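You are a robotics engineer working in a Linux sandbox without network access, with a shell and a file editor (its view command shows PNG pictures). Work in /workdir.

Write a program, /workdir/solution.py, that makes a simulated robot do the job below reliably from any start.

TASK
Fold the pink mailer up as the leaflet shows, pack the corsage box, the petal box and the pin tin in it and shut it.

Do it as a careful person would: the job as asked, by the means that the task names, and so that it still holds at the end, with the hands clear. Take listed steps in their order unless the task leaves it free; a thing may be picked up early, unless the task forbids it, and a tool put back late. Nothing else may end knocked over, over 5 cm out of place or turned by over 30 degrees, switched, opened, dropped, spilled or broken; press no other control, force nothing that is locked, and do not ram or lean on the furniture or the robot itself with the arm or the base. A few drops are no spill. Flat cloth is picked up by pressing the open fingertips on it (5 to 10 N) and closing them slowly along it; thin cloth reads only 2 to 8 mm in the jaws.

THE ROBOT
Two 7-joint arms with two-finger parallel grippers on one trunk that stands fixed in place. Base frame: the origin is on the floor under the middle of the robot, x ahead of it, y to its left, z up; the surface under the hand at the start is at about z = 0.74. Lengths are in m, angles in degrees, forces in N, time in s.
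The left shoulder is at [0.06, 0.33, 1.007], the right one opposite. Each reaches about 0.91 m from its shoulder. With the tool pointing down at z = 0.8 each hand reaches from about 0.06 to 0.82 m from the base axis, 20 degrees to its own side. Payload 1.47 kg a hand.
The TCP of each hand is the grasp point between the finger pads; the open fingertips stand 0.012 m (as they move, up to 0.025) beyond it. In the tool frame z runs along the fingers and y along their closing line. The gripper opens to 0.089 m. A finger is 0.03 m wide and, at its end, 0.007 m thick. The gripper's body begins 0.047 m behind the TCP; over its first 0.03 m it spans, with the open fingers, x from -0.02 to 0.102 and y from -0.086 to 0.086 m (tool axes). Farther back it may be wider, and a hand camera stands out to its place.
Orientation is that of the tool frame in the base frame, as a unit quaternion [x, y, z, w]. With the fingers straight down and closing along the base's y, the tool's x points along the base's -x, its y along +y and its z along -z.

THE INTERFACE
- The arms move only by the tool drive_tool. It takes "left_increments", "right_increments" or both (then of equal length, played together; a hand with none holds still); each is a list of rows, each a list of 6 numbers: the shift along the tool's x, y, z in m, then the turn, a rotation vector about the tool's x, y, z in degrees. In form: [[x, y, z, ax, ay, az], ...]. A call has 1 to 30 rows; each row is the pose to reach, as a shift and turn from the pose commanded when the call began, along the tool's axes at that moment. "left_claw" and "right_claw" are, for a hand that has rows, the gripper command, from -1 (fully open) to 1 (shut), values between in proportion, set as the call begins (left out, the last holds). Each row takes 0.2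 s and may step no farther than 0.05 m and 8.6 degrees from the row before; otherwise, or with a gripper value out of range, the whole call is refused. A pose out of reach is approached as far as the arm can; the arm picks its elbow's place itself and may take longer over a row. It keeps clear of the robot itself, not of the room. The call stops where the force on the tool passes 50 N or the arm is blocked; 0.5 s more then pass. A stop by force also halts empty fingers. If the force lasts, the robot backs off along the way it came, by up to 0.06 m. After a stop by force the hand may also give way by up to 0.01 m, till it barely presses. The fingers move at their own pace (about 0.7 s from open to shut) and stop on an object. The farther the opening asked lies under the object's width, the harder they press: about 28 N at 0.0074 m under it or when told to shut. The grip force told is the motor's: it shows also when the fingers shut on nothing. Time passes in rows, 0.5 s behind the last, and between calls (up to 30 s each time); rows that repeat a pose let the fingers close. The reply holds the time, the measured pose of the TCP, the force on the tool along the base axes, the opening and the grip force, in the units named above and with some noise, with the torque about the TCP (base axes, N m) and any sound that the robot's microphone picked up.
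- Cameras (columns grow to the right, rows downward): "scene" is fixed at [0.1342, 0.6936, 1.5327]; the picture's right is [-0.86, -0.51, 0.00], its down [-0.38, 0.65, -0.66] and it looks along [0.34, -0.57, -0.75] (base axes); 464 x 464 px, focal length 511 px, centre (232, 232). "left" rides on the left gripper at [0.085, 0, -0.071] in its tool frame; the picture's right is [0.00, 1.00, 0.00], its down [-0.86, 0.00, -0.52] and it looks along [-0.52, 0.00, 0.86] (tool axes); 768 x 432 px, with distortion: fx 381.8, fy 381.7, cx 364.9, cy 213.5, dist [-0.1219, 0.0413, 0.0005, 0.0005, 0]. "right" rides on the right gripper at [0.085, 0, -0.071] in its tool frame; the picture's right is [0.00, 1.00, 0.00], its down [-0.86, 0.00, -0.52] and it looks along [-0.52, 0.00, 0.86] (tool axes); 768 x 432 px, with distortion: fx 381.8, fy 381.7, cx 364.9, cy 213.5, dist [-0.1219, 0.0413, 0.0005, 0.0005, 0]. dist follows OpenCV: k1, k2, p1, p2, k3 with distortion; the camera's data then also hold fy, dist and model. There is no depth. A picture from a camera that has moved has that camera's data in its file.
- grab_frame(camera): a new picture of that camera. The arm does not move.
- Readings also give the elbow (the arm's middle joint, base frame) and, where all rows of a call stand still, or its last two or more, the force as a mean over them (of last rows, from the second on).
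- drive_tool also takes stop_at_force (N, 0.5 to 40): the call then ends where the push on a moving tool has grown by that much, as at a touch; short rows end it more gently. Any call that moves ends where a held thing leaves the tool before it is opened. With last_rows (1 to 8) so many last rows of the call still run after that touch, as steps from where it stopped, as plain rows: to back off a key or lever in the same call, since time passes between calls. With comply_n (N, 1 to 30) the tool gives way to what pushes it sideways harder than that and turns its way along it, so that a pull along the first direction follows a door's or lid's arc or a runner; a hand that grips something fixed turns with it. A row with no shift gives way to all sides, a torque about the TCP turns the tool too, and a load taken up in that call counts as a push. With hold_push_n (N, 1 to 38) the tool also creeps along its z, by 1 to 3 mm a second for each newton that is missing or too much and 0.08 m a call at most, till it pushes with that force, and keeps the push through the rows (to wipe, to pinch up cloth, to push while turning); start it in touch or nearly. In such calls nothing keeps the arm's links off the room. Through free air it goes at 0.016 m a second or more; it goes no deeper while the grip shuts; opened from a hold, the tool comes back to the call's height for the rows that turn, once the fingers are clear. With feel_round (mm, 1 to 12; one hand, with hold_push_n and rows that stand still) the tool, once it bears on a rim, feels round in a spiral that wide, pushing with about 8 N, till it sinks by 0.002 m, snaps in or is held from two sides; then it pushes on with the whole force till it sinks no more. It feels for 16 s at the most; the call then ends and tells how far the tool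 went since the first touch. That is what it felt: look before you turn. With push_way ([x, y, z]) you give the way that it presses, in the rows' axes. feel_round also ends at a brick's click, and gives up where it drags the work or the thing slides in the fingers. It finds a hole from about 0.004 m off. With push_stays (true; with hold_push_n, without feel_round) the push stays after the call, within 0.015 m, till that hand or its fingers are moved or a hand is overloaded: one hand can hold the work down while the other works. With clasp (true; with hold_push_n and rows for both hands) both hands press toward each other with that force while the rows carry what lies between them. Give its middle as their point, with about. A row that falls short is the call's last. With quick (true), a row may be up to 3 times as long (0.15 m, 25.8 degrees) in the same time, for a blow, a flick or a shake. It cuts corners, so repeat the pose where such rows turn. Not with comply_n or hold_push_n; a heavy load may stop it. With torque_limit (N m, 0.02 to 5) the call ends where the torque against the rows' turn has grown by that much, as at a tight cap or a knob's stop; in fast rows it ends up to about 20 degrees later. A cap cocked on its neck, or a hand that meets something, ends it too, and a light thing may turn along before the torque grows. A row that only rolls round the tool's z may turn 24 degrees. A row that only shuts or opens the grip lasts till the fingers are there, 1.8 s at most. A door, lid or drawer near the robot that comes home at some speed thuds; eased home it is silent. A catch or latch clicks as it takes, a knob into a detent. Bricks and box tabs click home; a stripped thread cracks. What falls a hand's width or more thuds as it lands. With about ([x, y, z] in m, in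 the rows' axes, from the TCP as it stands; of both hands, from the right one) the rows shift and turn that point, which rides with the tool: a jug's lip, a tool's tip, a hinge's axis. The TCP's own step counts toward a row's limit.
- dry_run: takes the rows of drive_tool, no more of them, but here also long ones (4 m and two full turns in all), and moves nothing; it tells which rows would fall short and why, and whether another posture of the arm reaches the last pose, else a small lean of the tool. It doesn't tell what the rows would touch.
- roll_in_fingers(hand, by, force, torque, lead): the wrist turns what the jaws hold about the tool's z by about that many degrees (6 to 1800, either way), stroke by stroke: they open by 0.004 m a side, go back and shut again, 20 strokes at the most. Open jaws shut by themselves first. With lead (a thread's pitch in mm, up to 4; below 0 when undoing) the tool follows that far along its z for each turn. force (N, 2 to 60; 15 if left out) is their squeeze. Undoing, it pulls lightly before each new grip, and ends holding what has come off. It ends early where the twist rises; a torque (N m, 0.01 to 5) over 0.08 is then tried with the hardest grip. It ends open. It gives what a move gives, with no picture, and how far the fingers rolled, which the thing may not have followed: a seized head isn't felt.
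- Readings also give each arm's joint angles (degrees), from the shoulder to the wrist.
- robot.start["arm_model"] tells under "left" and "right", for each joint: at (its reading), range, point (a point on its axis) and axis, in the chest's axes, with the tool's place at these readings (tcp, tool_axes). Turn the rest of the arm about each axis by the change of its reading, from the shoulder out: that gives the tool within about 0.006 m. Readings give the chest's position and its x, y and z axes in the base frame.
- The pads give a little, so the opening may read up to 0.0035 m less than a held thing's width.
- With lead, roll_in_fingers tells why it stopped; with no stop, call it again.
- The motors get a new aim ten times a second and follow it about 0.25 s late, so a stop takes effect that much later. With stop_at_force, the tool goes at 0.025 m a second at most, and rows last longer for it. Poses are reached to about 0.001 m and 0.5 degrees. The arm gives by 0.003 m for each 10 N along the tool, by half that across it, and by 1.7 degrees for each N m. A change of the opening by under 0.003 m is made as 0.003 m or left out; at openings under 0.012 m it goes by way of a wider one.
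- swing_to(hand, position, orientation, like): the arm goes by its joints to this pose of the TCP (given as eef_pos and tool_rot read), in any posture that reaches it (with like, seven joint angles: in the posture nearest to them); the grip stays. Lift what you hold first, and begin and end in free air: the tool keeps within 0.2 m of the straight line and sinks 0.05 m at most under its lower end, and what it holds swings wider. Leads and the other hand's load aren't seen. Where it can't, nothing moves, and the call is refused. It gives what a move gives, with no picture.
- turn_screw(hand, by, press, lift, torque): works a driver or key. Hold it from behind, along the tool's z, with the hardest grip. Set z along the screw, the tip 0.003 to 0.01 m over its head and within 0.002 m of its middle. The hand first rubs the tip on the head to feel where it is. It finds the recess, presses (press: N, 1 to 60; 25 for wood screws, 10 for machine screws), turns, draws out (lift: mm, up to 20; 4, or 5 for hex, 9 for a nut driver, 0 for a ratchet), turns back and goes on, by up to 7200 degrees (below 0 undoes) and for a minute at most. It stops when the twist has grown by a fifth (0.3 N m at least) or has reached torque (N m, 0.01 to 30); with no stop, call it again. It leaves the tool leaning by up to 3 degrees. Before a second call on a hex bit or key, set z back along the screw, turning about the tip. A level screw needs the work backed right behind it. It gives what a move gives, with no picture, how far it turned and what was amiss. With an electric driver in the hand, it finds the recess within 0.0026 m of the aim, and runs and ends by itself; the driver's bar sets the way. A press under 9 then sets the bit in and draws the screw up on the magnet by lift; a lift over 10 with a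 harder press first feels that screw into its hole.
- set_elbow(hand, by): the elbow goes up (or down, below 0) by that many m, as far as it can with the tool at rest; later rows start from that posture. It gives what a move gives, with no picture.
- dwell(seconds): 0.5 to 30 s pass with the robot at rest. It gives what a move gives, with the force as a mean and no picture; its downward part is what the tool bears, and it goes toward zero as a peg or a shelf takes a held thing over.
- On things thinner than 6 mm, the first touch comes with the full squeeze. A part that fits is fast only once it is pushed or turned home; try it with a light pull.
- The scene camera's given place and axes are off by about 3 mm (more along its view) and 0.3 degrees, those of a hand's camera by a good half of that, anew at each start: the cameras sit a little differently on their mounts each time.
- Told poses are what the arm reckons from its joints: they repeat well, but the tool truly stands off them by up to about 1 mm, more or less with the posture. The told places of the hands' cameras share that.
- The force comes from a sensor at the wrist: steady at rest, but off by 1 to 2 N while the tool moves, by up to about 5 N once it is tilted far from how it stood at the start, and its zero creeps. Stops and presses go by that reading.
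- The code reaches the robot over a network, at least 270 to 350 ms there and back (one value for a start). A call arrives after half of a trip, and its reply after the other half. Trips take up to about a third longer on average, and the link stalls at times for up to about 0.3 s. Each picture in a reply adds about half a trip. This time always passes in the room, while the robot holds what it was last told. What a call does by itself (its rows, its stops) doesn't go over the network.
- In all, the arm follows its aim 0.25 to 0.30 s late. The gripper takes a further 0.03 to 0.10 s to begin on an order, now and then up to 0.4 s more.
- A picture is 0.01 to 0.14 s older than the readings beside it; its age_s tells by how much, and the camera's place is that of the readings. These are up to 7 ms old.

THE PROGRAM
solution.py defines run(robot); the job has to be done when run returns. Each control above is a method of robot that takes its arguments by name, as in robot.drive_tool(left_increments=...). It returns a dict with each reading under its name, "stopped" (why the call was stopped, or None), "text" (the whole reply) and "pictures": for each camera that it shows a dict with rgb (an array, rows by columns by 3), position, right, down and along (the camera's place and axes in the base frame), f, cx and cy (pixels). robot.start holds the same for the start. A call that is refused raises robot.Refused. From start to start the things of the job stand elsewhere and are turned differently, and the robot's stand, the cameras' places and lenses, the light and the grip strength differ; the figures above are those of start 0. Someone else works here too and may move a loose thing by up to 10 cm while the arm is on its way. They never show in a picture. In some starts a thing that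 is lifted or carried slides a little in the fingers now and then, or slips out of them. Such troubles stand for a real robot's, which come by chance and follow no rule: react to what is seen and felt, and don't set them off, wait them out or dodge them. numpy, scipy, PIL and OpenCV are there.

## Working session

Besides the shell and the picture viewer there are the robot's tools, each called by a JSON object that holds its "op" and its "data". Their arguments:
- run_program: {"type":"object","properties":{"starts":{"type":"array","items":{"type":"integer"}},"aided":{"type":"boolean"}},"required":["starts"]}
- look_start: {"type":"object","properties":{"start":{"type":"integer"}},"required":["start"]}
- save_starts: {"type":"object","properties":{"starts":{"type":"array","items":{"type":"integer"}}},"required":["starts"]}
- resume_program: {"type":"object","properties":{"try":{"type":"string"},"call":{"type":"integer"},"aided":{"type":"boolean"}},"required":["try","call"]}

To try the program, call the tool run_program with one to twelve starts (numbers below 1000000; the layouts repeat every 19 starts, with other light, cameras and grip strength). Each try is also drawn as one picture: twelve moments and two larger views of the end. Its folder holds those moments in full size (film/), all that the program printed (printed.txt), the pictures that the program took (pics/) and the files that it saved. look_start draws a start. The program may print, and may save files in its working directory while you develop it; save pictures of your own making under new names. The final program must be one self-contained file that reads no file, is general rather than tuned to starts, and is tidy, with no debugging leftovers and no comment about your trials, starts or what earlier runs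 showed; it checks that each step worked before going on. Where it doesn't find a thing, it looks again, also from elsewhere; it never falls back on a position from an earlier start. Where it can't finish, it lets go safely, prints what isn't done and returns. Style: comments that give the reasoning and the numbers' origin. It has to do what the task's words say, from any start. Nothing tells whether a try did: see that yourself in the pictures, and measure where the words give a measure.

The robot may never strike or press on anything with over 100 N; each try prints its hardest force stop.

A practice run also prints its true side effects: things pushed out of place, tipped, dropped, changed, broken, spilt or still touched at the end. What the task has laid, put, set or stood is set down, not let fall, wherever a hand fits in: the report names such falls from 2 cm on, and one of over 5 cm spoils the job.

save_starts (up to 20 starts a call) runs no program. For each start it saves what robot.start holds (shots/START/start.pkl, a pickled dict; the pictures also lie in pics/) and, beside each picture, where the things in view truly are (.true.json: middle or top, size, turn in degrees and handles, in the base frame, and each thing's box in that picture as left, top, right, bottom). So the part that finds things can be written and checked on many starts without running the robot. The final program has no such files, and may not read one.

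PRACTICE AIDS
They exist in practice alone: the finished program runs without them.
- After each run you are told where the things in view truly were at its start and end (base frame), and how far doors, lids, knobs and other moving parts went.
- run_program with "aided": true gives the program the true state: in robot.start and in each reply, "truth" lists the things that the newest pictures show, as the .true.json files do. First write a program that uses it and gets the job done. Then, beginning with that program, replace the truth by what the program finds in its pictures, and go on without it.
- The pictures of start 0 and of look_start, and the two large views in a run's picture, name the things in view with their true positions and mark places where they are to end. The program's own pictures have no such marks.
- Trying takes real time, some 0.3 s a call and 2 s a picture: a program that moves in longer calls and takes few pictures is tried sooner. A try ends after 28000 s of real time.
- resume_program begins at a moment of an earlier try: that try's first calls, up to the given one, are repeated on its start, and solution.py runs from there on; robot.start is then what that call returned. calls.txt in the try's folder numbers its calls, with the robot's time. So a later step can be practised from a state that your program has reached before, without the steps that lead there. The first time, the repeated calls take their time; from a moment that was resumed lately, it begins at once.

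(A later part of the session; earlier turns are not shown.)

{"op": "run_program", "data": {"starts": [3,17,6,13], "aided": true}}

```text
start 3: the program ran to its end; ended at 782 s after 387 calls; force stops 2, the hardest at 50 N; side effects: none; picture: runs/058_start3/film.png
truly, at the start (base frame, m): pink mailer middle [0.479, 0.035, 0.741], turned -137.0 degrees; corsage box middle [0.331, -0.241, 0.756], turned 68.0 degrees; pink mailer inside top [0.481, 0.032, 0.743], turned -137.0 degrees; petal box middle [0.41, -0.272, 0.755], turned 68.0 degrees; pin tin middle [0.489, -0.303, 0.754], turned 68.0 degrees; pink mailer front wall middle [0.415, 0.102, 0.741], turned to 0.0 degrees (shut 90.0, open 0.0); pink mailer back wall middle [0.543, -0.033, 0.741], turned to -0.0 degrees (shut 90.0, open 0.0); pink mailer right outer wall middle [0.381, -0.058, 0.741], turned to 0.0 degrees (shut 90.0, open 0.0); pink mailer right front ear middle [0.323, 0.014, 0.741], turned to -0.0 degrees (shut 90.0, open 0.0); pink mailer right back ear middle [0.449, -0.119, 0.741], turned to 0.0 degrees (shut 90.0, open 0.0); pink mailer right wall top middle [0.355, -0.082, 0.741], turned to 0.0 degrees (shut 90.0, open 0.0); pink mailer left outer wall middle [0.577, 0.128, 0.741], turned to 0.0 degrees (shut 90.0, open 0.0); order board middle [0.41, -0.272, 0.743], turned 68.0 degrees; pink mailer left front ear middle [0.508, 0.189, 0.741], turned to -0.0 degrees (shut 90.0, open 0.0); pink mailer left back ear middle [0.634, 0.056, 0.741], turned to 0.0 degrees (shut 90.0, open 0.0); pink mailer right inner wall middle [0.331, -0.106, 0.741], turned to 0.0 degrees (shut 90.0, open 0.0)
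truly, at the end (base frame, m): pink mailer middle [0.443, 0.208, 0.741], turned -86.0 degrees; pink mailer left wall top middle [0.436, 0.308, 0.804], turned to 92.9 degrees (shut 90.0, open 0.0); pink mailer left outer wall middle [0.436, 0.312, 0.773], turned to 89.6 degrees (shut 90.0, open 0.0); pink mailer left lid wing middle [0.438, 0.3, 0.779], turned to 89.0 degrees (shut 90.0, open 0.0); pink mailer left inner wall middle [0.437, 0.304, 0.773], turned to 86.4 degrees (shut 90.0, open 0.0); pink mailer right wall top middle [0.45, 0.108, 0.804], turned to 92.3 degrees (shut 90.0, open 0.0); pink mailer lid middle [0.444, 0.208, 0.802], turned to 91.5 degrees (shut 90.0, open 0.0); pink mailer back wall middle [0.504, 0.212, 0.773], turned to 90.7 degrees (shut 90.0, open 0.0); pink mailer right outer wall middle [0.45, 0.105, 0.773], turned to 89.6 degrees (shut 90.0, open 0.0); pink mailer tuck flap middle [0.385, 0.204, 0.772], turned to 88.1 degrees (shut 90.0, open 0.0); pink mailer front wall middle [0.382, 0.204, 0.773], turned to 89.7 degrees (shut 90.0, open 0.0); pink mailer right inner wall middle [0.45, 0.112, 0.773], turned to 87.0 degrees (shut 90.0, open 0.0); pink mailer right lid wing middle [0.45, 0.122, 0.779], turned to 103.2 degrees (shut 90.0, open 0.0); order board middle [0.41, -0.272, 0.743], turned 68.0 degrees
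truly, parts that move: pink mailer front wall turns from 90 (shut) to 0 (open) degrees: 0 at the start, 0 to 161.9 on the way, 89.7 at the end; pink mailer back wall turns from 90 (shut) to 0 (open) degrees: -0 at the start, -0.3 to 162.7 on the way, 90.7 at the end; pink mailer right outer wall turns from 90 (shut) to 0 (open) degrees: 0 at the start, 0 to 90.4 on the way, 89.6 at the end; pink mailer right front ear turns from 90 (shut) to 0 (open) degrees: -0 at the start, -78.9 to 164.5 on the way, 89.5 at the end; pink mailer right back ear turns from 90 (shut) to 0 (open) degrees: 0 at the start, -77.7 to 158.9 on the way, 90 at the end; pink mailer right wall top turns from 90 (shut) to 0 (open) degrees: 0 at the start, 0 to 99 on the way, 92.3 at the end; pink mailer left outer wall turns from 90 (shut) to 0 (open) degrees: 0 at the start, 0 to 90.4 on the way, 89.6 at the end; pink mailer left front ear turns from 90 (shut) to 0 (open) degrees: -0 at the start, -78.9 to 163.8 on the way, 89.5 at the end
  #50 swing_over: right hand out of reach, approached as far as the arm can: row 1
  #60 crease_front: stopped in row 28 (left hand): the force on the tool passed its limit at 50 N (the readings are from after the
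creasing the front wall: stopped in row 28 (left hand): the force on the tool passed its limit at 50 N (the readings are from after the stop); the commanded pose is now the measured one; looking again
  #77 crease_front: stopped in row 22 (left hand): the force on the tool passed its limit at 50 N (the readings are from after the
creasing the front wall: stopped in row 22 (left hand): the force on the tool passed its limit at 50 N (the readings are from after the stop); the commanded pose is now the measured one; looking again
  #364 fold_lid_parts: right hand out of reach, approached as far as the arm can: row 1
The mailer is folded, packed and shut.

start 17: the program ran to its end; ended at 719 s after 348 calls; force stops 0; side effects: none; picture: runs/058_start17/film.png
truly, at the start (base frame, m): pink mailer middle [0.394, -0.008, 0.741], turned -124.0 degrees; corsage box middle [0.385, -0.398, 0.756], turned 121.0 degrees; pink mailer inside top [0.398, -0.01, 0.743], turned -124.0 degrees; petal box middle [0.458, -0.355, 0.755], turned 121.0 degrees; pin tin middle [0.531, -0.311, 0.754], turned 121.0 degrees; order board middle [0.458, -0.355, 0.743], turned 121.0 degrees; pink mailer back wall middle [0.472, -0.06, 0.741], turned to -0.0 degrees (shut 90.0, open 0.0); pink mailer left back ear middle [0.541, 0.047, 0.741], turned to 0.0 degrees (shut 90.0, open 0.0); pink mailer left outer wall middle [0.469, 0.104, 0.741], turned to 0.0 degrees (shut 90.0, open 0.0); pink mailer left wall top middle [0.488, 0.133, 0.741], turned to 0.0 degrees (shut 90.0, open 0.0); pink mailer lid middle [0.548, -0.11, 0.741], turned to 0.0 degrees (shut 90.0, open 0.0); pink mailer left lid wing middle [0.613, -0.014, 0.741], turned to 0.0 degrees (shut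 90.0, open 0.0); pink mailer front wall middle [0.317, 0.043, 0.741], turned to 0.0 degrees (shut 90.0, open 0.0); pink mailer left front ear middle [0.388, 0.149, 0.741], turned to -0.0 degrees (shut 90.0, open 0.0); pink mailer left inner wall middle [0.507, 0.162, 0.741], turned to 0.0 degrees (shut 90.0, open 0.0); pink mailer right back ear middle [0.4, -0.165, 0.741], turned to 0.0 degrees (shut 90.0, open 0.0)
truly, at the end (base frame, m): pink mailer middle [0.442, 0.211, 0.741], turned -86.0 degrees; pink mailer left wall top middle [0.434, 0.311, 0.804], turned to 92.6 degrees (shut 90.0, open 0.0); pink mailer left outer wall middle [0.434, 0.314, 0.773], turned to 89.6 degrees (shut 90.0, open 0.0); pink mailer left lid wing middle [0.436, 0.303, 0.779], turned to 89.0 degrees (shut 90.0, open 0.0); pink mailer left inner wall middle [0.435, 0.307, 0.773], turned to 86.8 degrees (shut 90.0, open 0.0); pink mailer lid middle [0.443, 0.211, 0.802], turned to 91.5 degrees (shut 90.0, open 0.0); pink mailer right wall top middle [0.449, 0.111, 0.804], turned to 92.4 degrees (shut 90.0, open 0.0); pink mailer back wall middle [0.503, 0.216, 0.773], turned to 90.7 degrees (shut 90.0, open 0.0); pink mailer tuck flap middle [0.383, 0.207, 0.772], turned to 88.1 degrees (shut 90.0, open 0.0); pink mailer right outer wall middle [0.45, 0.108, 0.773], turned to 89.6 degrees (shut 90.0, open 0.0); pink mailer front wall middle [0.38, 0.206, 0.773], turned to 89.7 degrees (shut 90.0, open 0.0); pink mailer right inner wall middle [0.449, 0.115, 0.773], turned to 86.9 degrees (shut 90.0, open 0.0); pink mailer right lid wing middle [0.449, 0.125, 0.779], turned to 103.2 degrees (shut 90.0, open 0.0); order board middle [0.458, -0.355, 0.743], turned 121.0 degrees
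truly, parts that move: pink mailer back wall turns from 90 (shut) to 0 (open) degrees: -0 at the start, -0.1 to 163.3 on the way, 90.7 at the end; pink mailer left back ear turns from 90 (shut) to 0 (open) degrees: 0 at the start, -78.8 to 160.5 on the way, 89.6 at the end; pink mailer left outer wall turns from 90 (shut) to 0 (open) degrees: 0 at the start, 0 to 90.4 on the way, 89.6 at the end; pink mailer left wall top turns from 90 (shut) to 0 (open) degrees: 0 at the start, 0 to 98.8 on the way, 92.6 at the end; pink mailer lid turns from 90 (shut) to 0 (open) degrees: 0 at the start, -78.2 to 91.5 on the way, 91.5 at the end; pink mailer left lid wing turns from 90 (shut) to 0 (open) degrees: 0 at the start, 0 to 155.3 on the way, 89 at the end; pink mailer front wall turns from 90 (shut) to 0 (open) degrees: 0 at the start, 0 to 160.2 on the way, 89.7 at the end; pink mailer left front ear turns from 90 (shut) to 0 (open) degrees: -0 at the start, -74.8 to 164.9 on the way, 89.5 at the end
  #44 swing_over: right hand out of reach, approached as far as the arm can: row 1
  #46 swing_over: right hand out of reach, approached as far as the arm can: row 1
  #313 fold_wing: stopped in row 3 (left hand): the held thing left the tool; the commanded pose is now the measured one
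  #325 fold_lid_parts: right hand out of reach, approached as far as the arm can: row 1
The mailer is folded, packed and shut.

start 6: the program ran to its end; ended at 916 s after 462 calls; force stops 0; side effects: none; picture: runs/058_start6/film.png
truly, at the start (base frame, m): pink mailer middle [0.49, 0.278, 0.741], turned -69.0 degrees; corsage box middle [0.573, -0.177, 0.756], turned -133.0 degrees; pink mailer inside top [0.494, 0.28, 0.743], turned -69.0 degrees; petal box middle [0.511, -0.119, 0.755], turned -133.0 degrees; pin tin middle [0.449, -0.061, 0.754], turned -133.0 degrees; order board middle [0.511, -0.119, 0.743], turned -133.0 degrees; pink mailer front wall middle [0.404, 0.245, 0.741], turned to 0.0 degrees (shut 90.0, open 0.0); pink mailer left front ear middle [0.359, 0.365, 0.741], turned to -0.0 degrees (shut 90.0, open 0.0); pink mailer right front ear middle [0.45, 0.127, 0.741], turned to -0.0 degrees (shut 90.0, open 0.0); pink mailer right inner wall middle [0.563, 0.087, 0.741], turned to 0.0 degrees (shut 90.0, open 0.0); pink mailer left outer wall middle [0.443, 0.404, 0.741], turned to 0.0 degrees (shut 90.0, open 0.0); pink mailer right outer wall middle [0.538, 0.152, 0.741], turned to 0.0 degrees (shut 90.0, open 0.0); pink mailer right wall top middle [0.551, 0.119, 0.741], turned to 0.0 degrees (shut 90.0, open 0.0); pink mailer left wall top middle [0.43, 0.437, 0.741], turned to 0.0 degrees (shut 90.0, open 0.0); pink mailer back wall middle [0.578, 0.311, 0.741], turned to -0.0 degrees (shut 90.0, open 0.0); pink mailer left inner wall middle [0.418, 0.469, 0.741], turned to 0.0 degrees (shut 90.0, open 0.0)
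truly, at the end (base frame, m): pink mailer middle [0.443, 0.206, 0.741], turned -86.0 degrees; pink mailer left wall top middle [0.437, 0.306, 0.804], turned to 92.2 degrees (shut 90.0, open 0.0); pink mailer left outer wall middle [0.437, 0.309, 0.773], turned to 89.6 degrees (shut 90.0, open 0.0); pink mailer left lid wing middle [0.438, 0.298, 0.779], turned to 89.0 degrees (shut 90.0, open 0.0); pink mailer left inner wall middle [0.437, 0.302, 0.773], turned to 87.1 degrees (shut 90.0, open 0.0); pink mailer right wall top middle [0.45, 0.106, 0.804], turned to 91.7 degrees (shut 90.0, open 0.0); pink mailer lid middle [0.444, 0.206, 0.802], turned to 91.5 degrees (shut 90.0, open 0.0); pink mailer back wall middle [0.504, 0.21, 0.773], turned to 90.7 degrees (shut 90.0, open 0.0); pink mailer right outer wall middle [0.45, 0.103, 0.773], turned to 89.6 degrees (shut 90.0, open 0.0); pink mailer tuck flap middle [0.385, 0.202, 0.772], turned to 88.1 degrees (shut 90.0, open 0.0); pink mailer front wall middle [0.382, 0.202, 0.773], turned to 89.7 degrees (shut 90.0, open 0.0); pink mailer right inner wall middle [0.449, 0.11, 0.773], turned to 87.7 degrees (shut 90.0, open 0.0); pink mailer right lid wing middle [0.449, 0.12, 0.779], turned to 103.2 degrees (shut 90.0, open 0.0); order board middle [0.511, -0.119, 0.743], turned -133.0 degrees
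truly, parts that move: pink mailer front wall turns from 90 (shut) to 0 (open) degrees: 0 at the start, 0 to 159.5 on the way, 89.7 at the end; pink mailer left front ear turns from 90 (shut) to 0 (open) degrees: -0 at the start, -72.2 to 161.1 on the way, 89.5 at the end; pink mailer right front ear turns from 90 (shut) to 0 (open) degrees: -0 at the start, -72.2 to 164.1 on the way, 89.5 at the end; pink mailer right inner wall turns from 90 (shut) to 0 (open) degrees: 0 at the start, 0 to 110.1 on the way, 87.7 at the end; pink mailer left outer wall turns from 90 (shut) to 0 (open) degrees: 0 at the start, 0 to 90.4 on the way, 89.6 at the end; pink mailer right outer wall turns from 90 (shut) to 0 (open) degrees: 0 at the start, -0.6 to 90.4 on the way, 89.6 at the end; pink mailer right wall top turns from 90 (shut) to 0 (open) degrees: 0 at the start, 0 to 99 on the way, 91.7 at the end; pink mailer left wall top turns from 90 (shut) to 0 (open) degrees: 0 at the start, 0 to 99.1 on the way, 92.2 at the end
calibrating the cameras: the pictures of the blank disagree; looking again
calibrating the cameras: the pictures of the blank disagree; looking again
  #372 fold_lid_parts: the right forearm leant on something, up to 65 N
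  #372 fold_lid_parts: stopped in row 6 (right hand): the arm was blocked (forearm on something outside); the commanded pose is now t
folding the wings and the flap: stopped in row 6 (right hand): the arm was blocked (forearm on something outside); the commanded pose is now the measured one; looking again
  #376 clear: right hand out of reach, approached as far as the arm can: row 1
  #377 clear: the right forearm leant on something, up to 18 N
  #377 clear: stopped in row 3 (right hand): the arm was blocked (forearm on something outside); the commanded pose is now t
  #428 fold_lid_parts: right hand out of reach, approached as far as the arm can: row 1
  #429 fold_lid_parts: the right forearm leant on something, up to 31 N
  #429 fold_lid_parts: stopped in row 2 (right hand): the arm was blocked (forearm on something outside); the commanded pose is now t
folding the wings and the flap: stopped in row 2 (right hand): the arm was blocked (forearm on something outside); the commanded pose is now the measured one; looking again
  #430 clear: the right forearm leant on something, up to 12 N
  #431 clear: the right forearm leant on something, up to 10 N
  #432 clear: the right forearm leant on something, up to 16 N
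  #433 clear: right hand out of reach, approached as far as the arm can: row 1
  #433 clear: the right forearm leant on something, up to 10 N
  #435 clear: right hand out of reach, approached as far as the arm can: row 1
The mailer is folded, packed and shut.

start 13: the program ran to its end; ended at 778 s after 369 calls; force stops 1, the hardest at 50 N; side effects: none; picture: runs/058_start13/film.png
truly, at the start (base frame, m): pink mailer middle [0.403, 0.238, 0.741], turned -34.0 degrees; corsage box middle [0.507, -0.215, 0.756], turned -137.0 degrees; pink mailer inside top [0.405, 0.241, 0.743], turned -34.0 degrees; petal box middle [0.448, -0.153, 0.755], turned -137.0 degrees; pin tin middle [0.39, -0.091, 0.754], turned -137.0 degrees; order board middle [0.448, -0.153, 0.743], turned -137.0 degrees; pink mailer back wall middle [0.455, 0.315, 0.741], turned to -0.0 degrees (shut 90.0, open 0.0); pink mailer front wall middle [0.351, 0.161, 0.741], turned to 0.0 degrees (shut 90.0, open 0.0); pink mailer left outer wall middle [0.291, 0.314, 0.741], turned to 0.0 degrees (shut 90.0, open 0.0); pink mailer left back ear middle [0.349, 0.385, 0.741], turned to 0.0 degrees (shut 90.0, open 0.0); pink mailer left front ear middle [0.246, 0.233, 0.741], turned to -0.0 degrees (shut 90.0, open 0.0); pink mailer left wall top middle [0.263, 0.333, 0.741], turned to 0.0 degrees (shut 90.0, open 0.0); pink mailer right outer wall middle [0.515, 0.162, 0.741], turned to 0.0 degrees (shut 90.0, open 0.0); pink mailer right front ear middle [0.457, 0.09, 0.741], turned to -0.0 degrees (shut 90.0, open 0.0); pink mailer right back ear middle [0.56, 0.242, 0.741], turned to 0.0 degrees (shut 90.0, open 0.0); pink mailer left inner wall middle [0.234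, 0.352, 0.741], turned to 0.0 degrees (shut 90.0, open 0.0)
truly, at the end (base frame, m): pink mailer middle [0.438, 0.211, 0.741], turned -85.0 degrees; pink mailer left wall top middle [0.43, 0.311, 0.804], turned to 94.0 degrees (shut 90.0, open 0.0); pink mailer left outer wall middle [0.43, 0.314, 0.773], turned to 89.6 degrees (shut 90.0, open 0.0); pink mailer left lid wing middle [0.431, 0.303, 0.779], turned to 89.0 degrees (shut 90.0, open 0.0); pink mailer left inner wall middle [0.43, 0.307, 0.773], turned to 85.4 degrees (shut 90.0, open 0.0); pink mailer right wall top middle [0.446, 0.111, 0.804], turned to 90.6 degrees (shut 90.0, open 0.0); pink mailer lid middle [0.439, 0.211, 0.802], turned to 91.5 degrees (shut 90.0, open 0.0); pink mailer back wall middle [0.499, 0.215, 0.773], turned to 90.7 degrees (shut 90.0, open 0.0); pink mailer right outer wall middle [0.446, 0.107, 0.773], turned to 89.6 degrees (shut 90.0, open 0.0); pink mailer tuck flap middle [0.379, 0.206, 0.772], turned to 88.1 degrees (shut 90.0, open 0.0); pink mailer front wall middle [0.376, 0.206, 0.773], turned to 89.7 degrees (shut 90.0, open 0.0); pink mailer right inner wall middle [0.445, 0.115, 0.773], turned to 88.8 degrees (shut 90.0, open 0.0); pink mailer right lid wing middle [0.445, 0.124, 0.779], turned to 103.2 degrees (shut 90.0, open 0.0); order board middle [0.448, -0.153, 0.743], turned -137.0 degrees
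truly, parts that move: pink mailer back wall turns from 90 (shut) to 0 (open) degrees: -0 at the start, -0 to 163.7 on the way, 90.7 at the end; pink mailer front wall turns from 90 (shut) to 0 (open) degrees: 0 at the start, 0 to 160.7 on the way, 89.7 at the end; pink mailer left outer wall turns from 90 (shut) to 0 (open) degrees: 0 at the start, 0 to 90.4 on the way, 89.6 at the end; pink mailer left back ear turns from 90 (shut) to 0 (open) degrees: 0 at the start, -78.8 to 157.2 on the way, 89.6 at the end; pink mailer left front ear turns from 90 (shut) to 0 (open) degrees: -0 at the start, -76.5 to 163.5 on the way, 89.5 at the end; pink mailer left wall top turns from 90 (shut) to 0 (open) degrees: 0 at the start, 0 to 99.2 on the way, 94 at the end; pink mailer right outer wall turns from 90 (shut) to 0 (open) degrees: 0 at the start, -0.2 to 90.4 on the way, 89.6 at the end; pink mailer right front ear turns from 90 (shut) to 0 (open) degrees: -0 at the start, -76.5 to 164.6 on the way, 89.5 at the end
  #13 slide_blank: stopped in row 17 (left hand): the force on the tool passed its limit at 50 N (the readings are from after the
calibrating the cameras: stopped in row 17 (left hand): the force on the tool passed its limit at 50 N (the readings are from after the stop); the commanded pose is now the measured one; looking again
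  #338 fold_lid_parts: the right forearm leant on something, up to 51 N
  #338 fold_lid_parts: stopped in row 6 (right hand): the arm was blocked (forearm on something outside); the commanded pose is now t
folding the wings and the flap: stopped in row 6 (right hand): the arm was blocked (forearm on something outside); the commanded pose is now the measured one; looking again
  #339 clear: the right forearm leant on something, up to 14 N
  #340 clear: the right forearm leant on something, up to 26 N
  #341 clear: the right forearm leant on something, up to 26 N
  #342 clear: right hand out of reach, approached as far as the arm can: row 1
  #342 clear: the right forearm leant on something, up to 12 N
The mailer is folded, packed and shut.
```

```bash
cd /workdir; cp -r fin fin_058; t(){ awk -v a=$2 -v b=$3 '/^#/{n=substr($1,2)+0} n>=a&&n<=b' runs/$1/trace.txt | sed -E 's/\| [A-Za-z]+=[^|]*\| q/| q/' | cut -c1-190; }; t 058_start13 333 338; t 058_start6 368 372; t 058_start6 424 429;  t 058_start17 317 326
```

```text
#333 t=693 fold_lid_parts:1636 | l [-24, 238, 330] F[0, 0, 0] w70.0 | r [75, -86, 129] F[-1, 0, 0] w7.6 | q [-42, 2, -1, 108, 40, 109, -133] [-112, -47, 131, 110, 120, 89, -122] ey-125
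#334 t=696 leave_wing:1584 | l [-22, 234, 330] F[0, 0, 0] w70.0 | r [64, -90, 131] F[-1, 0, 0] w25.6 | q [-42, 2, -1, 108, 40, 109, -133] [-112, -45, 132, 111, 119, 88, -123] ey-129
#335 t=697 leave_wing:1584 | l [-21, 232, 330] F[0, 0, 0] w70.0 | r [55, -91, 133] F[-1, 0, 1] w44.8 | q [-42, 2, -1, 108, 40, 109, -133] [-110, -44, 131, 113, 119, 87, -124] ey-130
#336 t=698 leave_wing:1584 | l [-21, 232, 330] F[0, 0, 0] w70.0 | r [43, -86, 135] F[-1, 0, 1] w69.6 | q [-42, 2, -1, 108, 40, 109, -133] [-108, -42, 131, 115, 120, 86, -124] ey-131
#337 t=700 leave_wing:1585 | l [-21, 232, 330] F[0, 0, 0] w70.0 | r [46, -179, 134] F[-1, 0, 1] w69.6 | q [-42, 2, -1, 108, 40, 109, -133] [-114, -40, 126, 122, 112, 96, -129] ey-152
#338 t=703 fold_lid_parts:1638 | l [-21, 233, 330] F[0, 0, 0] w70.4 | r [-10, -229, 281] F[-1, 0, 0] w69.6 | q [-42, 2, -1, 108, 40, 109, -133] [-93, 21, 119, 136, 57, 44, -104] ey-414
   >> the right forearm leant on something, up to 51 N
   >> stopped in row 6 (right hand): the arm was blocked (forearm on something outside); the commanded pose is now the measured one
#368 t=730 leave_wing:1584 | l [-20, 232, 330] F[1, -1, 0] w70.3 | r [70, -91, 131] F[1, 0, -1] w25.5 | q [-42, 2, -1, 108, 40, 109, -133] [-113, -47, 132, 110, 119, 90, -118] ey-127
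#369 t=731 leave_wing:1584 | l [-17, 231, 330] F[1, -1, 0] w70.3 | r [58, -92, 133] F[1, 0, -1] w44.8 | q [-42, 2, -1, 108, 40, 109, -133] [-112, -45, 132, 112, 118, 88, -118] ey-131
#370 t=733 leave_wing:1584 | l [-17, 231, 330] F[1, -1, -1] w70.3 | r [46, -87, 136] F[1, 1, 0] w69.6 | q [-42, 2, -1, 108, 40, 109, -133] [-110, -43, 132, 113, 119, 87, -119] ey-131
#371 t=734 leave_wing:1585 | l [-17, 231, 330] F[0, -1, 0] w70.3 | r [48, -180, 134] F[1, 1, -1] w69.6 | q [-42, 2, -1, 108, 40, 109, -133] [-116, -41, 127, 120, 111, 96, -124] ey-153
#372 t=738 fold_lid_parts:1638 | l [-18, 231, 330] F[0, 0, 0] w70.3 | r [-14, -231, 283] F[0, 1, -1] w69.6 | q [-42, 2, -1, 108, 40, 109, -133] [-97, 19, 123, 135, 59, 46, -104] ey-404
   >> the right forearm leant on something, up to 65 N
   >> stopped in row 6 (right hand): the arm was blocked (forearm on something outside); the commanded pose is now the measured one
#424 t=830 leave_wing:1584 | l [-22, 235, 329] F[0, 0, 0] w0.0 | r [56, -87, 134] F[1, 0, 0] w45.1 | q [-39, 4, -3, 106, 40, 109, -133] [-111, -43, 132, 114, 120, 86, -124] ey-132
#425 t=831 leave_wing:1584 | l [-22, 235, 329] F[0, 0, 0] w0.0 | r [43, -82, 135] F[1, 1, 0] w69.9 | q [-39, 4, -3, 106, 40, 109, -133] [-109, -42, 132, 116, 120, 85, -125] ey-133
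#426 t=833 leave_wing:1585 | l [-22, 235, 329] F[0, 0, 0] w0.0 | r [47, -175, 134] F[1, 1, -1] w69.9 | q [-39, 4, -3, 106, 40, 109, -133] [-114, -40, 127, 123, 112, 95, -130] ey-155
#427 t=835 fold_lid_parts:1638 | l [-22, 235, 329] F[0, -1, 0] w0.0 | r [0, -222, 264] F[1, 1, 0] w69.9 | q [-39, 4, -3, 106, 40, 109, -133] [-89, 17, 113, 135, 65, 45, -111] ey-394
#428 t=836 fold_lid_parts:1638 | l [-22, 235, 329] F[0, -1, 0] w0.0 | r [0, -222, 264] F[0, 1, 0] w69.9 | q [-39, 4, -3, 106, 40, 109, -133] [-97, 12, 120, 134, 69, 50, -113] ey-372 SET_ELBO
   >> right hand out of reach, approached as far as the arm can: row 1
#429 t=838 fold_lid_parts:1638 | l [-22, 236, 329] F[0, -1, 0] w0.0 | r [-13, -234, 304] F[0, 1, 0] w69.9 | q [-39, 4, -3, 106, 40, 109, -133] [-105, 21, 131, 135, 53, 46, -99] ey-413
   >> the right forearm leant on something, up to 31 N
   >> stopped in row 2 (right hand): the arm was blocked (forearm on something outside); the commanded pose is now the measured one
#317 t=643 leave_wing:1584 | l [44, 77, 146] F[-1, 0, 0] w70.5 | r [73, -84, 128] F[0, 0, 0] w7.5 | q [-34, 26, 13, 119, 57, 88, -136] [-114, -44, 135, 112, 118, 86, -126] ey-137
#318 t=645 leave_wing:1585 | l [47, 170, 146] F[-1, 0, 1] w70.5 | r [72, -84, 128] F[0, -1, 0] w7.5 | q [-40, 33, 8, 107, 50, 97, -136] [-114, -44, 135, 112, 118, 86, -126] ey-137
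#319 t=647 fold_lid_parts:1636 | l [-24, 240, 331] F[-1, 0, 0] w70.5 | r [72, -84, 128] F[0, 0, 0] w7.5 | q [-46, 4, 4, 106, 39, 110, -133] [-114, -44, 135, 112, 118, 86, -126] ey-137
#320 t=649 leave_wing:1584 | l [-20, 235, 331] F[-1, -1, 0] w70.5 | r [62, -90, 131] F[0, -1, -1] w25.5 | q [-46, 4, 4, 106, 39, 110, -133] [-113, -43, 134, 113, 118, 85, -126] ey-138
#321 t=651 leave_wing:1584 | l [-20, 232, 331] F[0, 0, 0] w70.5 | r [52, -91, 132] F[0, -1, 0] w45.5 | q [-46, 4, 4, 106, 39, 110, -133] [-112, -41, 134, 115, 119, 84, -127] ey-139
#322 t=652 leave_wing:1584 | l [-20, 232, 331] F[-1, 0, 0] w70.5 | r [41, -86, 133] F[0, -1, -1] w69.6 | q [-46, 4, 4, 106, 39, 110, -133] [-110, -40, 134, 117, 119, 83, -127] ey-140
#323 t=654 leave_wing:1585 | l [-19, 232, 331] F[0, 0, 0] w70.5 | r [45, -179, 132] F[0, 0, -1] w69.6 | q [-46, 4, 4, 106, 39, 110, -133] [-115, -38, 128, 124, 111, 92, -132] ey-163
#324 t=656 fold_lid_parts:1638 | l [-19, 232, 331] F[0, 0, 1] w70.5 | r [-1, -226, 264] F[0, 0, 0] w69.6 | q [-46, 4, 4, 106, 39, 110, -133] [-93, 16, 117, 135, 66, 47, -111] ey-388
#325 t=657 fold_lid_parts:1638 | l [-19, 232, 331] F[0, 0, 1] w70.5 | r [-1, -226, 264] F[0, 0, 0] w69.6 | q [-46, 4, 4, 106, 39, 110, -133] [-106, 11, 128, 135, 70, 52, -113] ey-362 SET_ELB
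   >> right hand out of reach, approached as far as the arm can: row 1
#326 t=658 fold_lid_parts:1638 | l [-19, 231, 331] F[-1, 0, 1] w70.5 | r [-26, -248, 330] F[0, 0, -1] w69.6 | q [-46, 4, 4, 106, 39, 110, -133] [-116, 26, 142, 136, 47, 46, -92] ey-426
```

```bash
cd /workdir; for r in runs/058_* runs/056_*; do echo -n "$r: "; awk '/^#/{match($0,/ey-?[0-9]+/); e=substr($0,RSTART+2,RLENGTH-2)+0; if(e<-330 && p!=e) printf "%s %s %d%s; ", $1,$3,e,($0~/SET_EL/?"E":""); p=e}' $r/trace.txt | cut -c1-700; echo; done; t(){ awk -v a=$2 -v b=$3 '/^#/{n=substr($1,2)+0} n>=a&&n<=b' runs/$1/trace.txt | sed -E 's/\| [A-Za-z]+=[^|]*\| q/| q/' | cut -c1-170; }; t 058_start3 47 60; t 058_start13 12 13; grep -A12 "== calibrate" runs/058_start6/dbg.txt | grep -v "^==" | head -16 | cut -c1-150
```

```text
runs/058_start13: #65 swing_over:821 -334; #338 fold_lid_parts:1638 -414; #342 clear:973 -338E; #343 clear:973 -376; #347 swing_over:821 -377; 

runs/058_start17: #43 park:915 -376; #45 swing_over:821 -413; #46 swing_over:821 -391E; #47 swing_over:821 -407; #271 pack:1486 -337; #273 pack:1499 -357; #274 pack:1501 -363; #275 pack:1507 -362; #324 fold_lid_parts:1638 -388; #325 fold_lid_parts:1638 -362E; #326 fold_lid_parts:1638 -426; #327 swing_over:821 -425; 

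runs/058_start3: #49 park:915 -391; #50 swing_over:821 -365E; #51 swing_over:821 -401; #52 swing_over:821 -408; #313 pack:1499 -338; #314 pack:1501 -344; #363 fold_lid_parts:1638 -387; #364 fold_lid_parts:1638 -365E; #365 fold_lid_parts:1638 -425; #366 swing_over:821 -424; 

runs/058_start6: #40 relocate:908 -388; #87 park:915 -333; #89 swing_over:821 -392; #372 fold_lid_parts:1638 -404; #376 clear:973 -383E; #377 clear:973 -409; #427 fold_lid_parts:1638 -394; #428 fold_lid_parts:1638 -372E; #429 fold_lid_parts:1638 -413; #433 clear:973 -392E; #434 clear:973 -408; #435 clear:973 -379E; #436 clear:973 -391; 

runs/056_start7: #37 swing_over:815 -334; 

runs/056_start8: #44 swing_over:815 -354; 

#47 t=95 lift_front:1143 | l [30, 241, 210] F[0, 0, 1] w0.0 | r [-62, -59, 70] F[0, 0, 0] w3.1 | q [-17, 9, -26, 119, 40, 97, -146] [-93, -22, 154, 124, 37, 28, -59] ey-1
#48 t=97 lift_front:1144 | l [14, 242, 210] F[0, 0, 1] w0.0 | r [-85, -57, 129] F[0, -1, 0] w40.2 | q [-17, 9, -26, 119, 40, 97, -146] [-88, -14, 147, 123, 27, 35, -50] e
#49 t=99 park:915 | l [14, 242, 210] F[1, 0, 0] w0.0 | r [6, -238, 210] F[1, 0, 0] w40.2 | q [-17, 9, -26, 119, 40, 97, -146] [-103, 17, 128, 145, 66, 40, -117] ey-391
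#50 t=101 swing_over:821 | l [14, 242, 210] F[0, 0, 1] w0.0 | r [6, -237, 210] F[0, 0, 0] w40.2 | q [-17, 9, -26, 119, 40, 97, -146] [-119, 12, 143, 144, 70, 44, -119] ey
   >> right hand out of reach, approached as far as the arm can: row 1
#51 t=102 swing_over:821 | l [14, 242, 210] F[0, 0, 1] w0.0 | r [5, -238, 300] F[0, 0, 0] w40.2 | q [-17, 9, -26, 119, 40, 97, -146] [-125, 22, 150, 139, 55, 48, -100] ey
#52 t=103 swing_over:821 | l [14, 242, 210] F[0, 0, 1] w0.0 | r [6, -238, 329] F[0, -1, 0] w40.2 | q [-17, 9, -26, 119, 40, 97, -146] [-125, 24, 150, 137, 51, 50, -94] ey
#53 t=106 swing:797 | l [14, 242, 210] F[0, 0, 1] w0.0 | r [6, -237, 330] F[0, 0, 0] w40.2 | q [-17, 9, -26, 119, 40, 97, -146] [-48, -37, 51, 133, 82, 90, -110] ey-192 S
#54 t=108 swing_over:823 | l [14, 242, 210] F[0, 0, 1] w0.0 | r [5, -237, 210] F[0, 0, 0] w40.2 | q [-17, 9, -26, 119, 40, 97, -146] [-54, -28, 68, 142, 89, 77, -125] ey-
#57 t=112 swing:797 | l [14, 242, 210] F[0, 0, 1] w0.0 | r [-120, -62, 170] F[0, 0, 0] w40.2 | q [-17, 9, -26, 119, 40, 97, -146] [-28, -37, 92, 128, 38, 37, -49] ey-200 
#58 t=116 crease_front:1168 | l [49, 8, 34] F[0, 0, 0] w0.0 | r [-126, -25, 38] F[0, 0, 0] w0.0 | q [9, 20, -2, 126, 29, 55, -103] [-51, -43, 126, 129, 0, 8, -4] ey-130
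#59 t=118 crease_front:1170 | l [49, 8, 29] F[-7, 2, 20] w0.0 | r [-127, -26, 38] F[0, 0, 0] w0.0 | q [9, 21, -2, 126, 29, 54, -103] [-51, -43, 126, 129, 0, 8, -4] ey-130
#60 t=124 crease_front:1171 | l [42, 8, 31] F[0, 0, 2] w0.0 | r [-44, -21, 59] F[-1, -1, 3] w0.0 | q [9, 21, -2, 126, 29, 54, -103] [-90, -31, 150, 118, 4, 16, -28] ey-13
   >> stopped in row 28 (left hand): the force on the tool passed its limit at 50 N (the readings are from after the stop); the commanded pose is now the measured one
#12 t=20 slide_blank:1061 | l [31, 133, 28] F[0, 0, 0] w0.0 | r [-38, -132, 27] F[1, 0, 1] w0.0 |  | q [1, -15, -3, 173, -2, 22, 0] [86, 66, -61, 81, 59, 68, 18] ey-56
#13 t=24 slide_blank:1063 | l [54, 127, 27] F[0, 0, 1] w0.0 | r [-56, -125, 28] F[0, 0, 1] w0.0 |  | q [-1, -5, -6, 163, -1, 22, -6] [98, 58, -62, 99, 59, 61, 15] ey-64
   >> stopped in row 17 (left hand): the force on the tool passed its limit at 50 N (the readings are from after the stop); the commanded pose is now the measured one
fit #11 q=0.90 n=288 err -0.8 -0.0 -0.2
fit #18 q=0.87 n=273 err -0.9 -1.9 -0.0
fit #24 q=0.74 n=264 err -1.0 -1.8 0.5
calibrating the cameras: the pictures of the blank disagree; looking again
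fit #42 q=0.60 n=392 err -0.9 -3.6 0.0
fit #45 q=0.76 n=287 err -0.9 -1.6 0.5
calibrating the cameras: the pictures of the blank disagree; looking again
fit #64 q=0.56 n=364 err 0.0 -1.1 -0.3
fit #68 q=0.76 n=286 err -1.1 -1.8 0.4
  mounts [-1.  -2.  -1.4 -0.2 -0.1 -0.1] [-1.4 -1.7 -0.8 -0.2  0.2 -0.3] edge [0.2596 0.2   ] -0.0 err [-0.0005, -0.0004, 0.6256]
fit #93 q=0.73 n=421 err -0.4 -0.1 0.5 front 44/48
fit #106 q=0.73 n=463 err 0.6 -1.4 0.4 front 90/90
fit #110 q=0.77 n=417 err -0.4 0.6 0.2
fit #139 q=0.77 n=247 err 0.2 0.6 0.7 back 88/88 lid -9/-10 RBE -38/-42
fit #142 q=0.75 n=238 err 0.3 0.6 0.7 RBE -38/-42
fit #152 q=0.85 n=342 err 0.6 0.2 0.6 RBE -38/-42
```

```bash
cd /workdir; for r in runs/058_* runs/056_*; do echo $r; grep "crease_front" $r/trace.txt | awk '{print $1,$3,$5,$6,$7,$8,$9,$10,$11,$14,$15,$16,$17,$18,$19,$20,$23}' | sed -n '2,4p;10,12p' | cut -c1-140; done | head -34; grep -A1 "^#7[4-7] " runs/058_start3/trace.txt | cut -c1-230
```

```text
runs/058_start13
#72 crease_front:1170 l [47, -15, 30] F[-8, 2, 24] r [-127, -49, 37] F[0, 0, 1] front=48
#73 crease_front:1171 l [46, -16, 30] F[-3, 1, 20] r [-36, -46, 53] F[-8, -6, 14] front=144
#74 crease_front:1173 l [46, -16, 30] F[-3, 1, 20] r [-34, -46, 50] F[-8, -7, 18] front=149
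#80 crease_front:1177 l [17, 237, 211] F[0, 0, 0] r [-125, -82, 170] F[0, 0, 0] front=92
runs/058_start17
#54 crease_front:1170 l [46, 6, 29] F[-8, 1, 23] r [-127, -25, 39] F[0, 0, 0] front=47
#55 crease_front:1171 l [46, 7, 29] F[-3, 1, 20] r [-37, -24, 53] F[-8, -5, 10] LFE=-15
#56 crease_front:1173 l [45, 7, 30] F[-1, 2, 18] r [-35, -22, 51] F[-7, -5, 16] LFE=-28
#62 crease_front:1177 l [19, 238, 210] F[0, 0, 0] r [-126, -59, 170] F[0, 0, 0] LFE=-37
runs/058_start3
#59 crease_front:1170 l [49, 8, 29] F[-7, 2, 20] r [-127, -26, 38] F[0, 0, 0] front=47
#60 crease_front:1171 l [42, 8, 31] F[0, 0, 2] r [-44, -21, 59] F[-1, -1, 3] front=133
#75 crease_front:1168 l [46, 7, 32] F[0, 0, 0] r [-113, -25, 58] F[0, 0, 0] front=74
#93 crease_front:1173 l [46, 8, 29] F[-2, 2, 20] r [-33, -23, 51] F[-9, -8, 19] front=148
#94 crease_front:1173 l [46, 8, 29] F[-3, 2, 21] r [-31, -23, 46] F[-4, -4, 12] front=155
#95 crease_front:1173 l [46, 8, 29] F[-3, 2, 21] r [-29, -23, 43] F[-4, -3, 12] front=159
runs/058_start6
#96 crease_front:1170 l [48, -31, 29] F[-7, 1, 24] r [-126, -65, 37] F[-1, 0, 0] front=48
#97 crease_front:1171 l [47, -31, 29] F[-3, 0, 21] r [-35, -62, 53] F[-9, -4, 11] front=143
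#98 crease_front:1173 l [47, -31, 29] F[-3, 0, 21] r [-33, -62, 50] F[-10, -6, 16] front=148
runs/056_start7
#44 crease_front:1164 l [47, 8, 29] F[-5, 1, 22] r [-126, -23, 39] F[0, 1, 0] front=48
#45 crease_front:1165 l [47, 8, 29] F[-1, 0, 19] r [-35, -22, 54] F[-9, -5, 12] front=144
#46 crease_front:1167 l [47, 8, 29] F[-1, 0, 20] r [-33, -22, 50] F[-10, -5, 18] front=149
#52 crease_front:1171 l [22, 240, 212] F[2, -1, 1] r [-123, -60, 169] F[0, 1, 0] front=92
runs/056_start8
#51 crease_front:1164 l [47, -33, 29] F[-8, 0, 19] r [-127, -68, 40] F[0, 0, 0] front=48
#52 crease_front:1165 l [46, -35, 29] F[-2, 0, 16] r [-37, -66, 53] F[-7, -4, 10] front=143
#53 crease_front:1167 l [46, -35, 29] F[-1, 0, 15] r [-35, -66, 50] F[-9, -7, 16] front=147
#59 crease_front:1171 l [-7, 237, 211] F[0, 0, -1] r [-125, -103, 169] F[0, 0, 0] front=91
#74 t=148 swing:797 | l [17, 233, 239] F[0, 0, 0] w12.1 | r [-121, -61, 170] F[0, 0, 0] w12.1 | front=74 | q [-16, 6, -26, 117, 40, 99, -142] [-31, -37, 93, 129, 41, 36, -56] ey-194 SWING_TO
#75 t=151 crease_front:1168 | l [46, 7, 32] F[0, 0, 0] w0.0 | r [-113, -25, 58] F[0, 0, 0] w0.0 | front=74 | q [9, 22, -2, 124, 30, 55, -102] [-51, -44, 123, 129, 22, 7, -29] ey-129
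#76 t=153 crease_front:1170 | l [46, 7, 29] F[-9, 2, 25] w0.0 | r [-113, -25, 58] F[0, -1, 0] w0.0 | front=74 | q [9, 23, -2, 124, 30, 55, -101] [-51, -44, 123, 129, 22, 7, -29] ey-129
#77 t=158 crease_front:1171 | l [43, 8, 31] F[1, 0, 2] w0.0 | r [-45, -21, 57] F[-1, 0, 1] w0.0 | front=134 | q [9, 22, -2, 124, 30, 55, -101] [-82, -35, 142, 118, 20, 15, -44] ey-124
   >> stopped in row 22 (left hand): the force on the tool passed its limit at 50 N (the readings are from after the stop); the commanded pose is now the measured one
```

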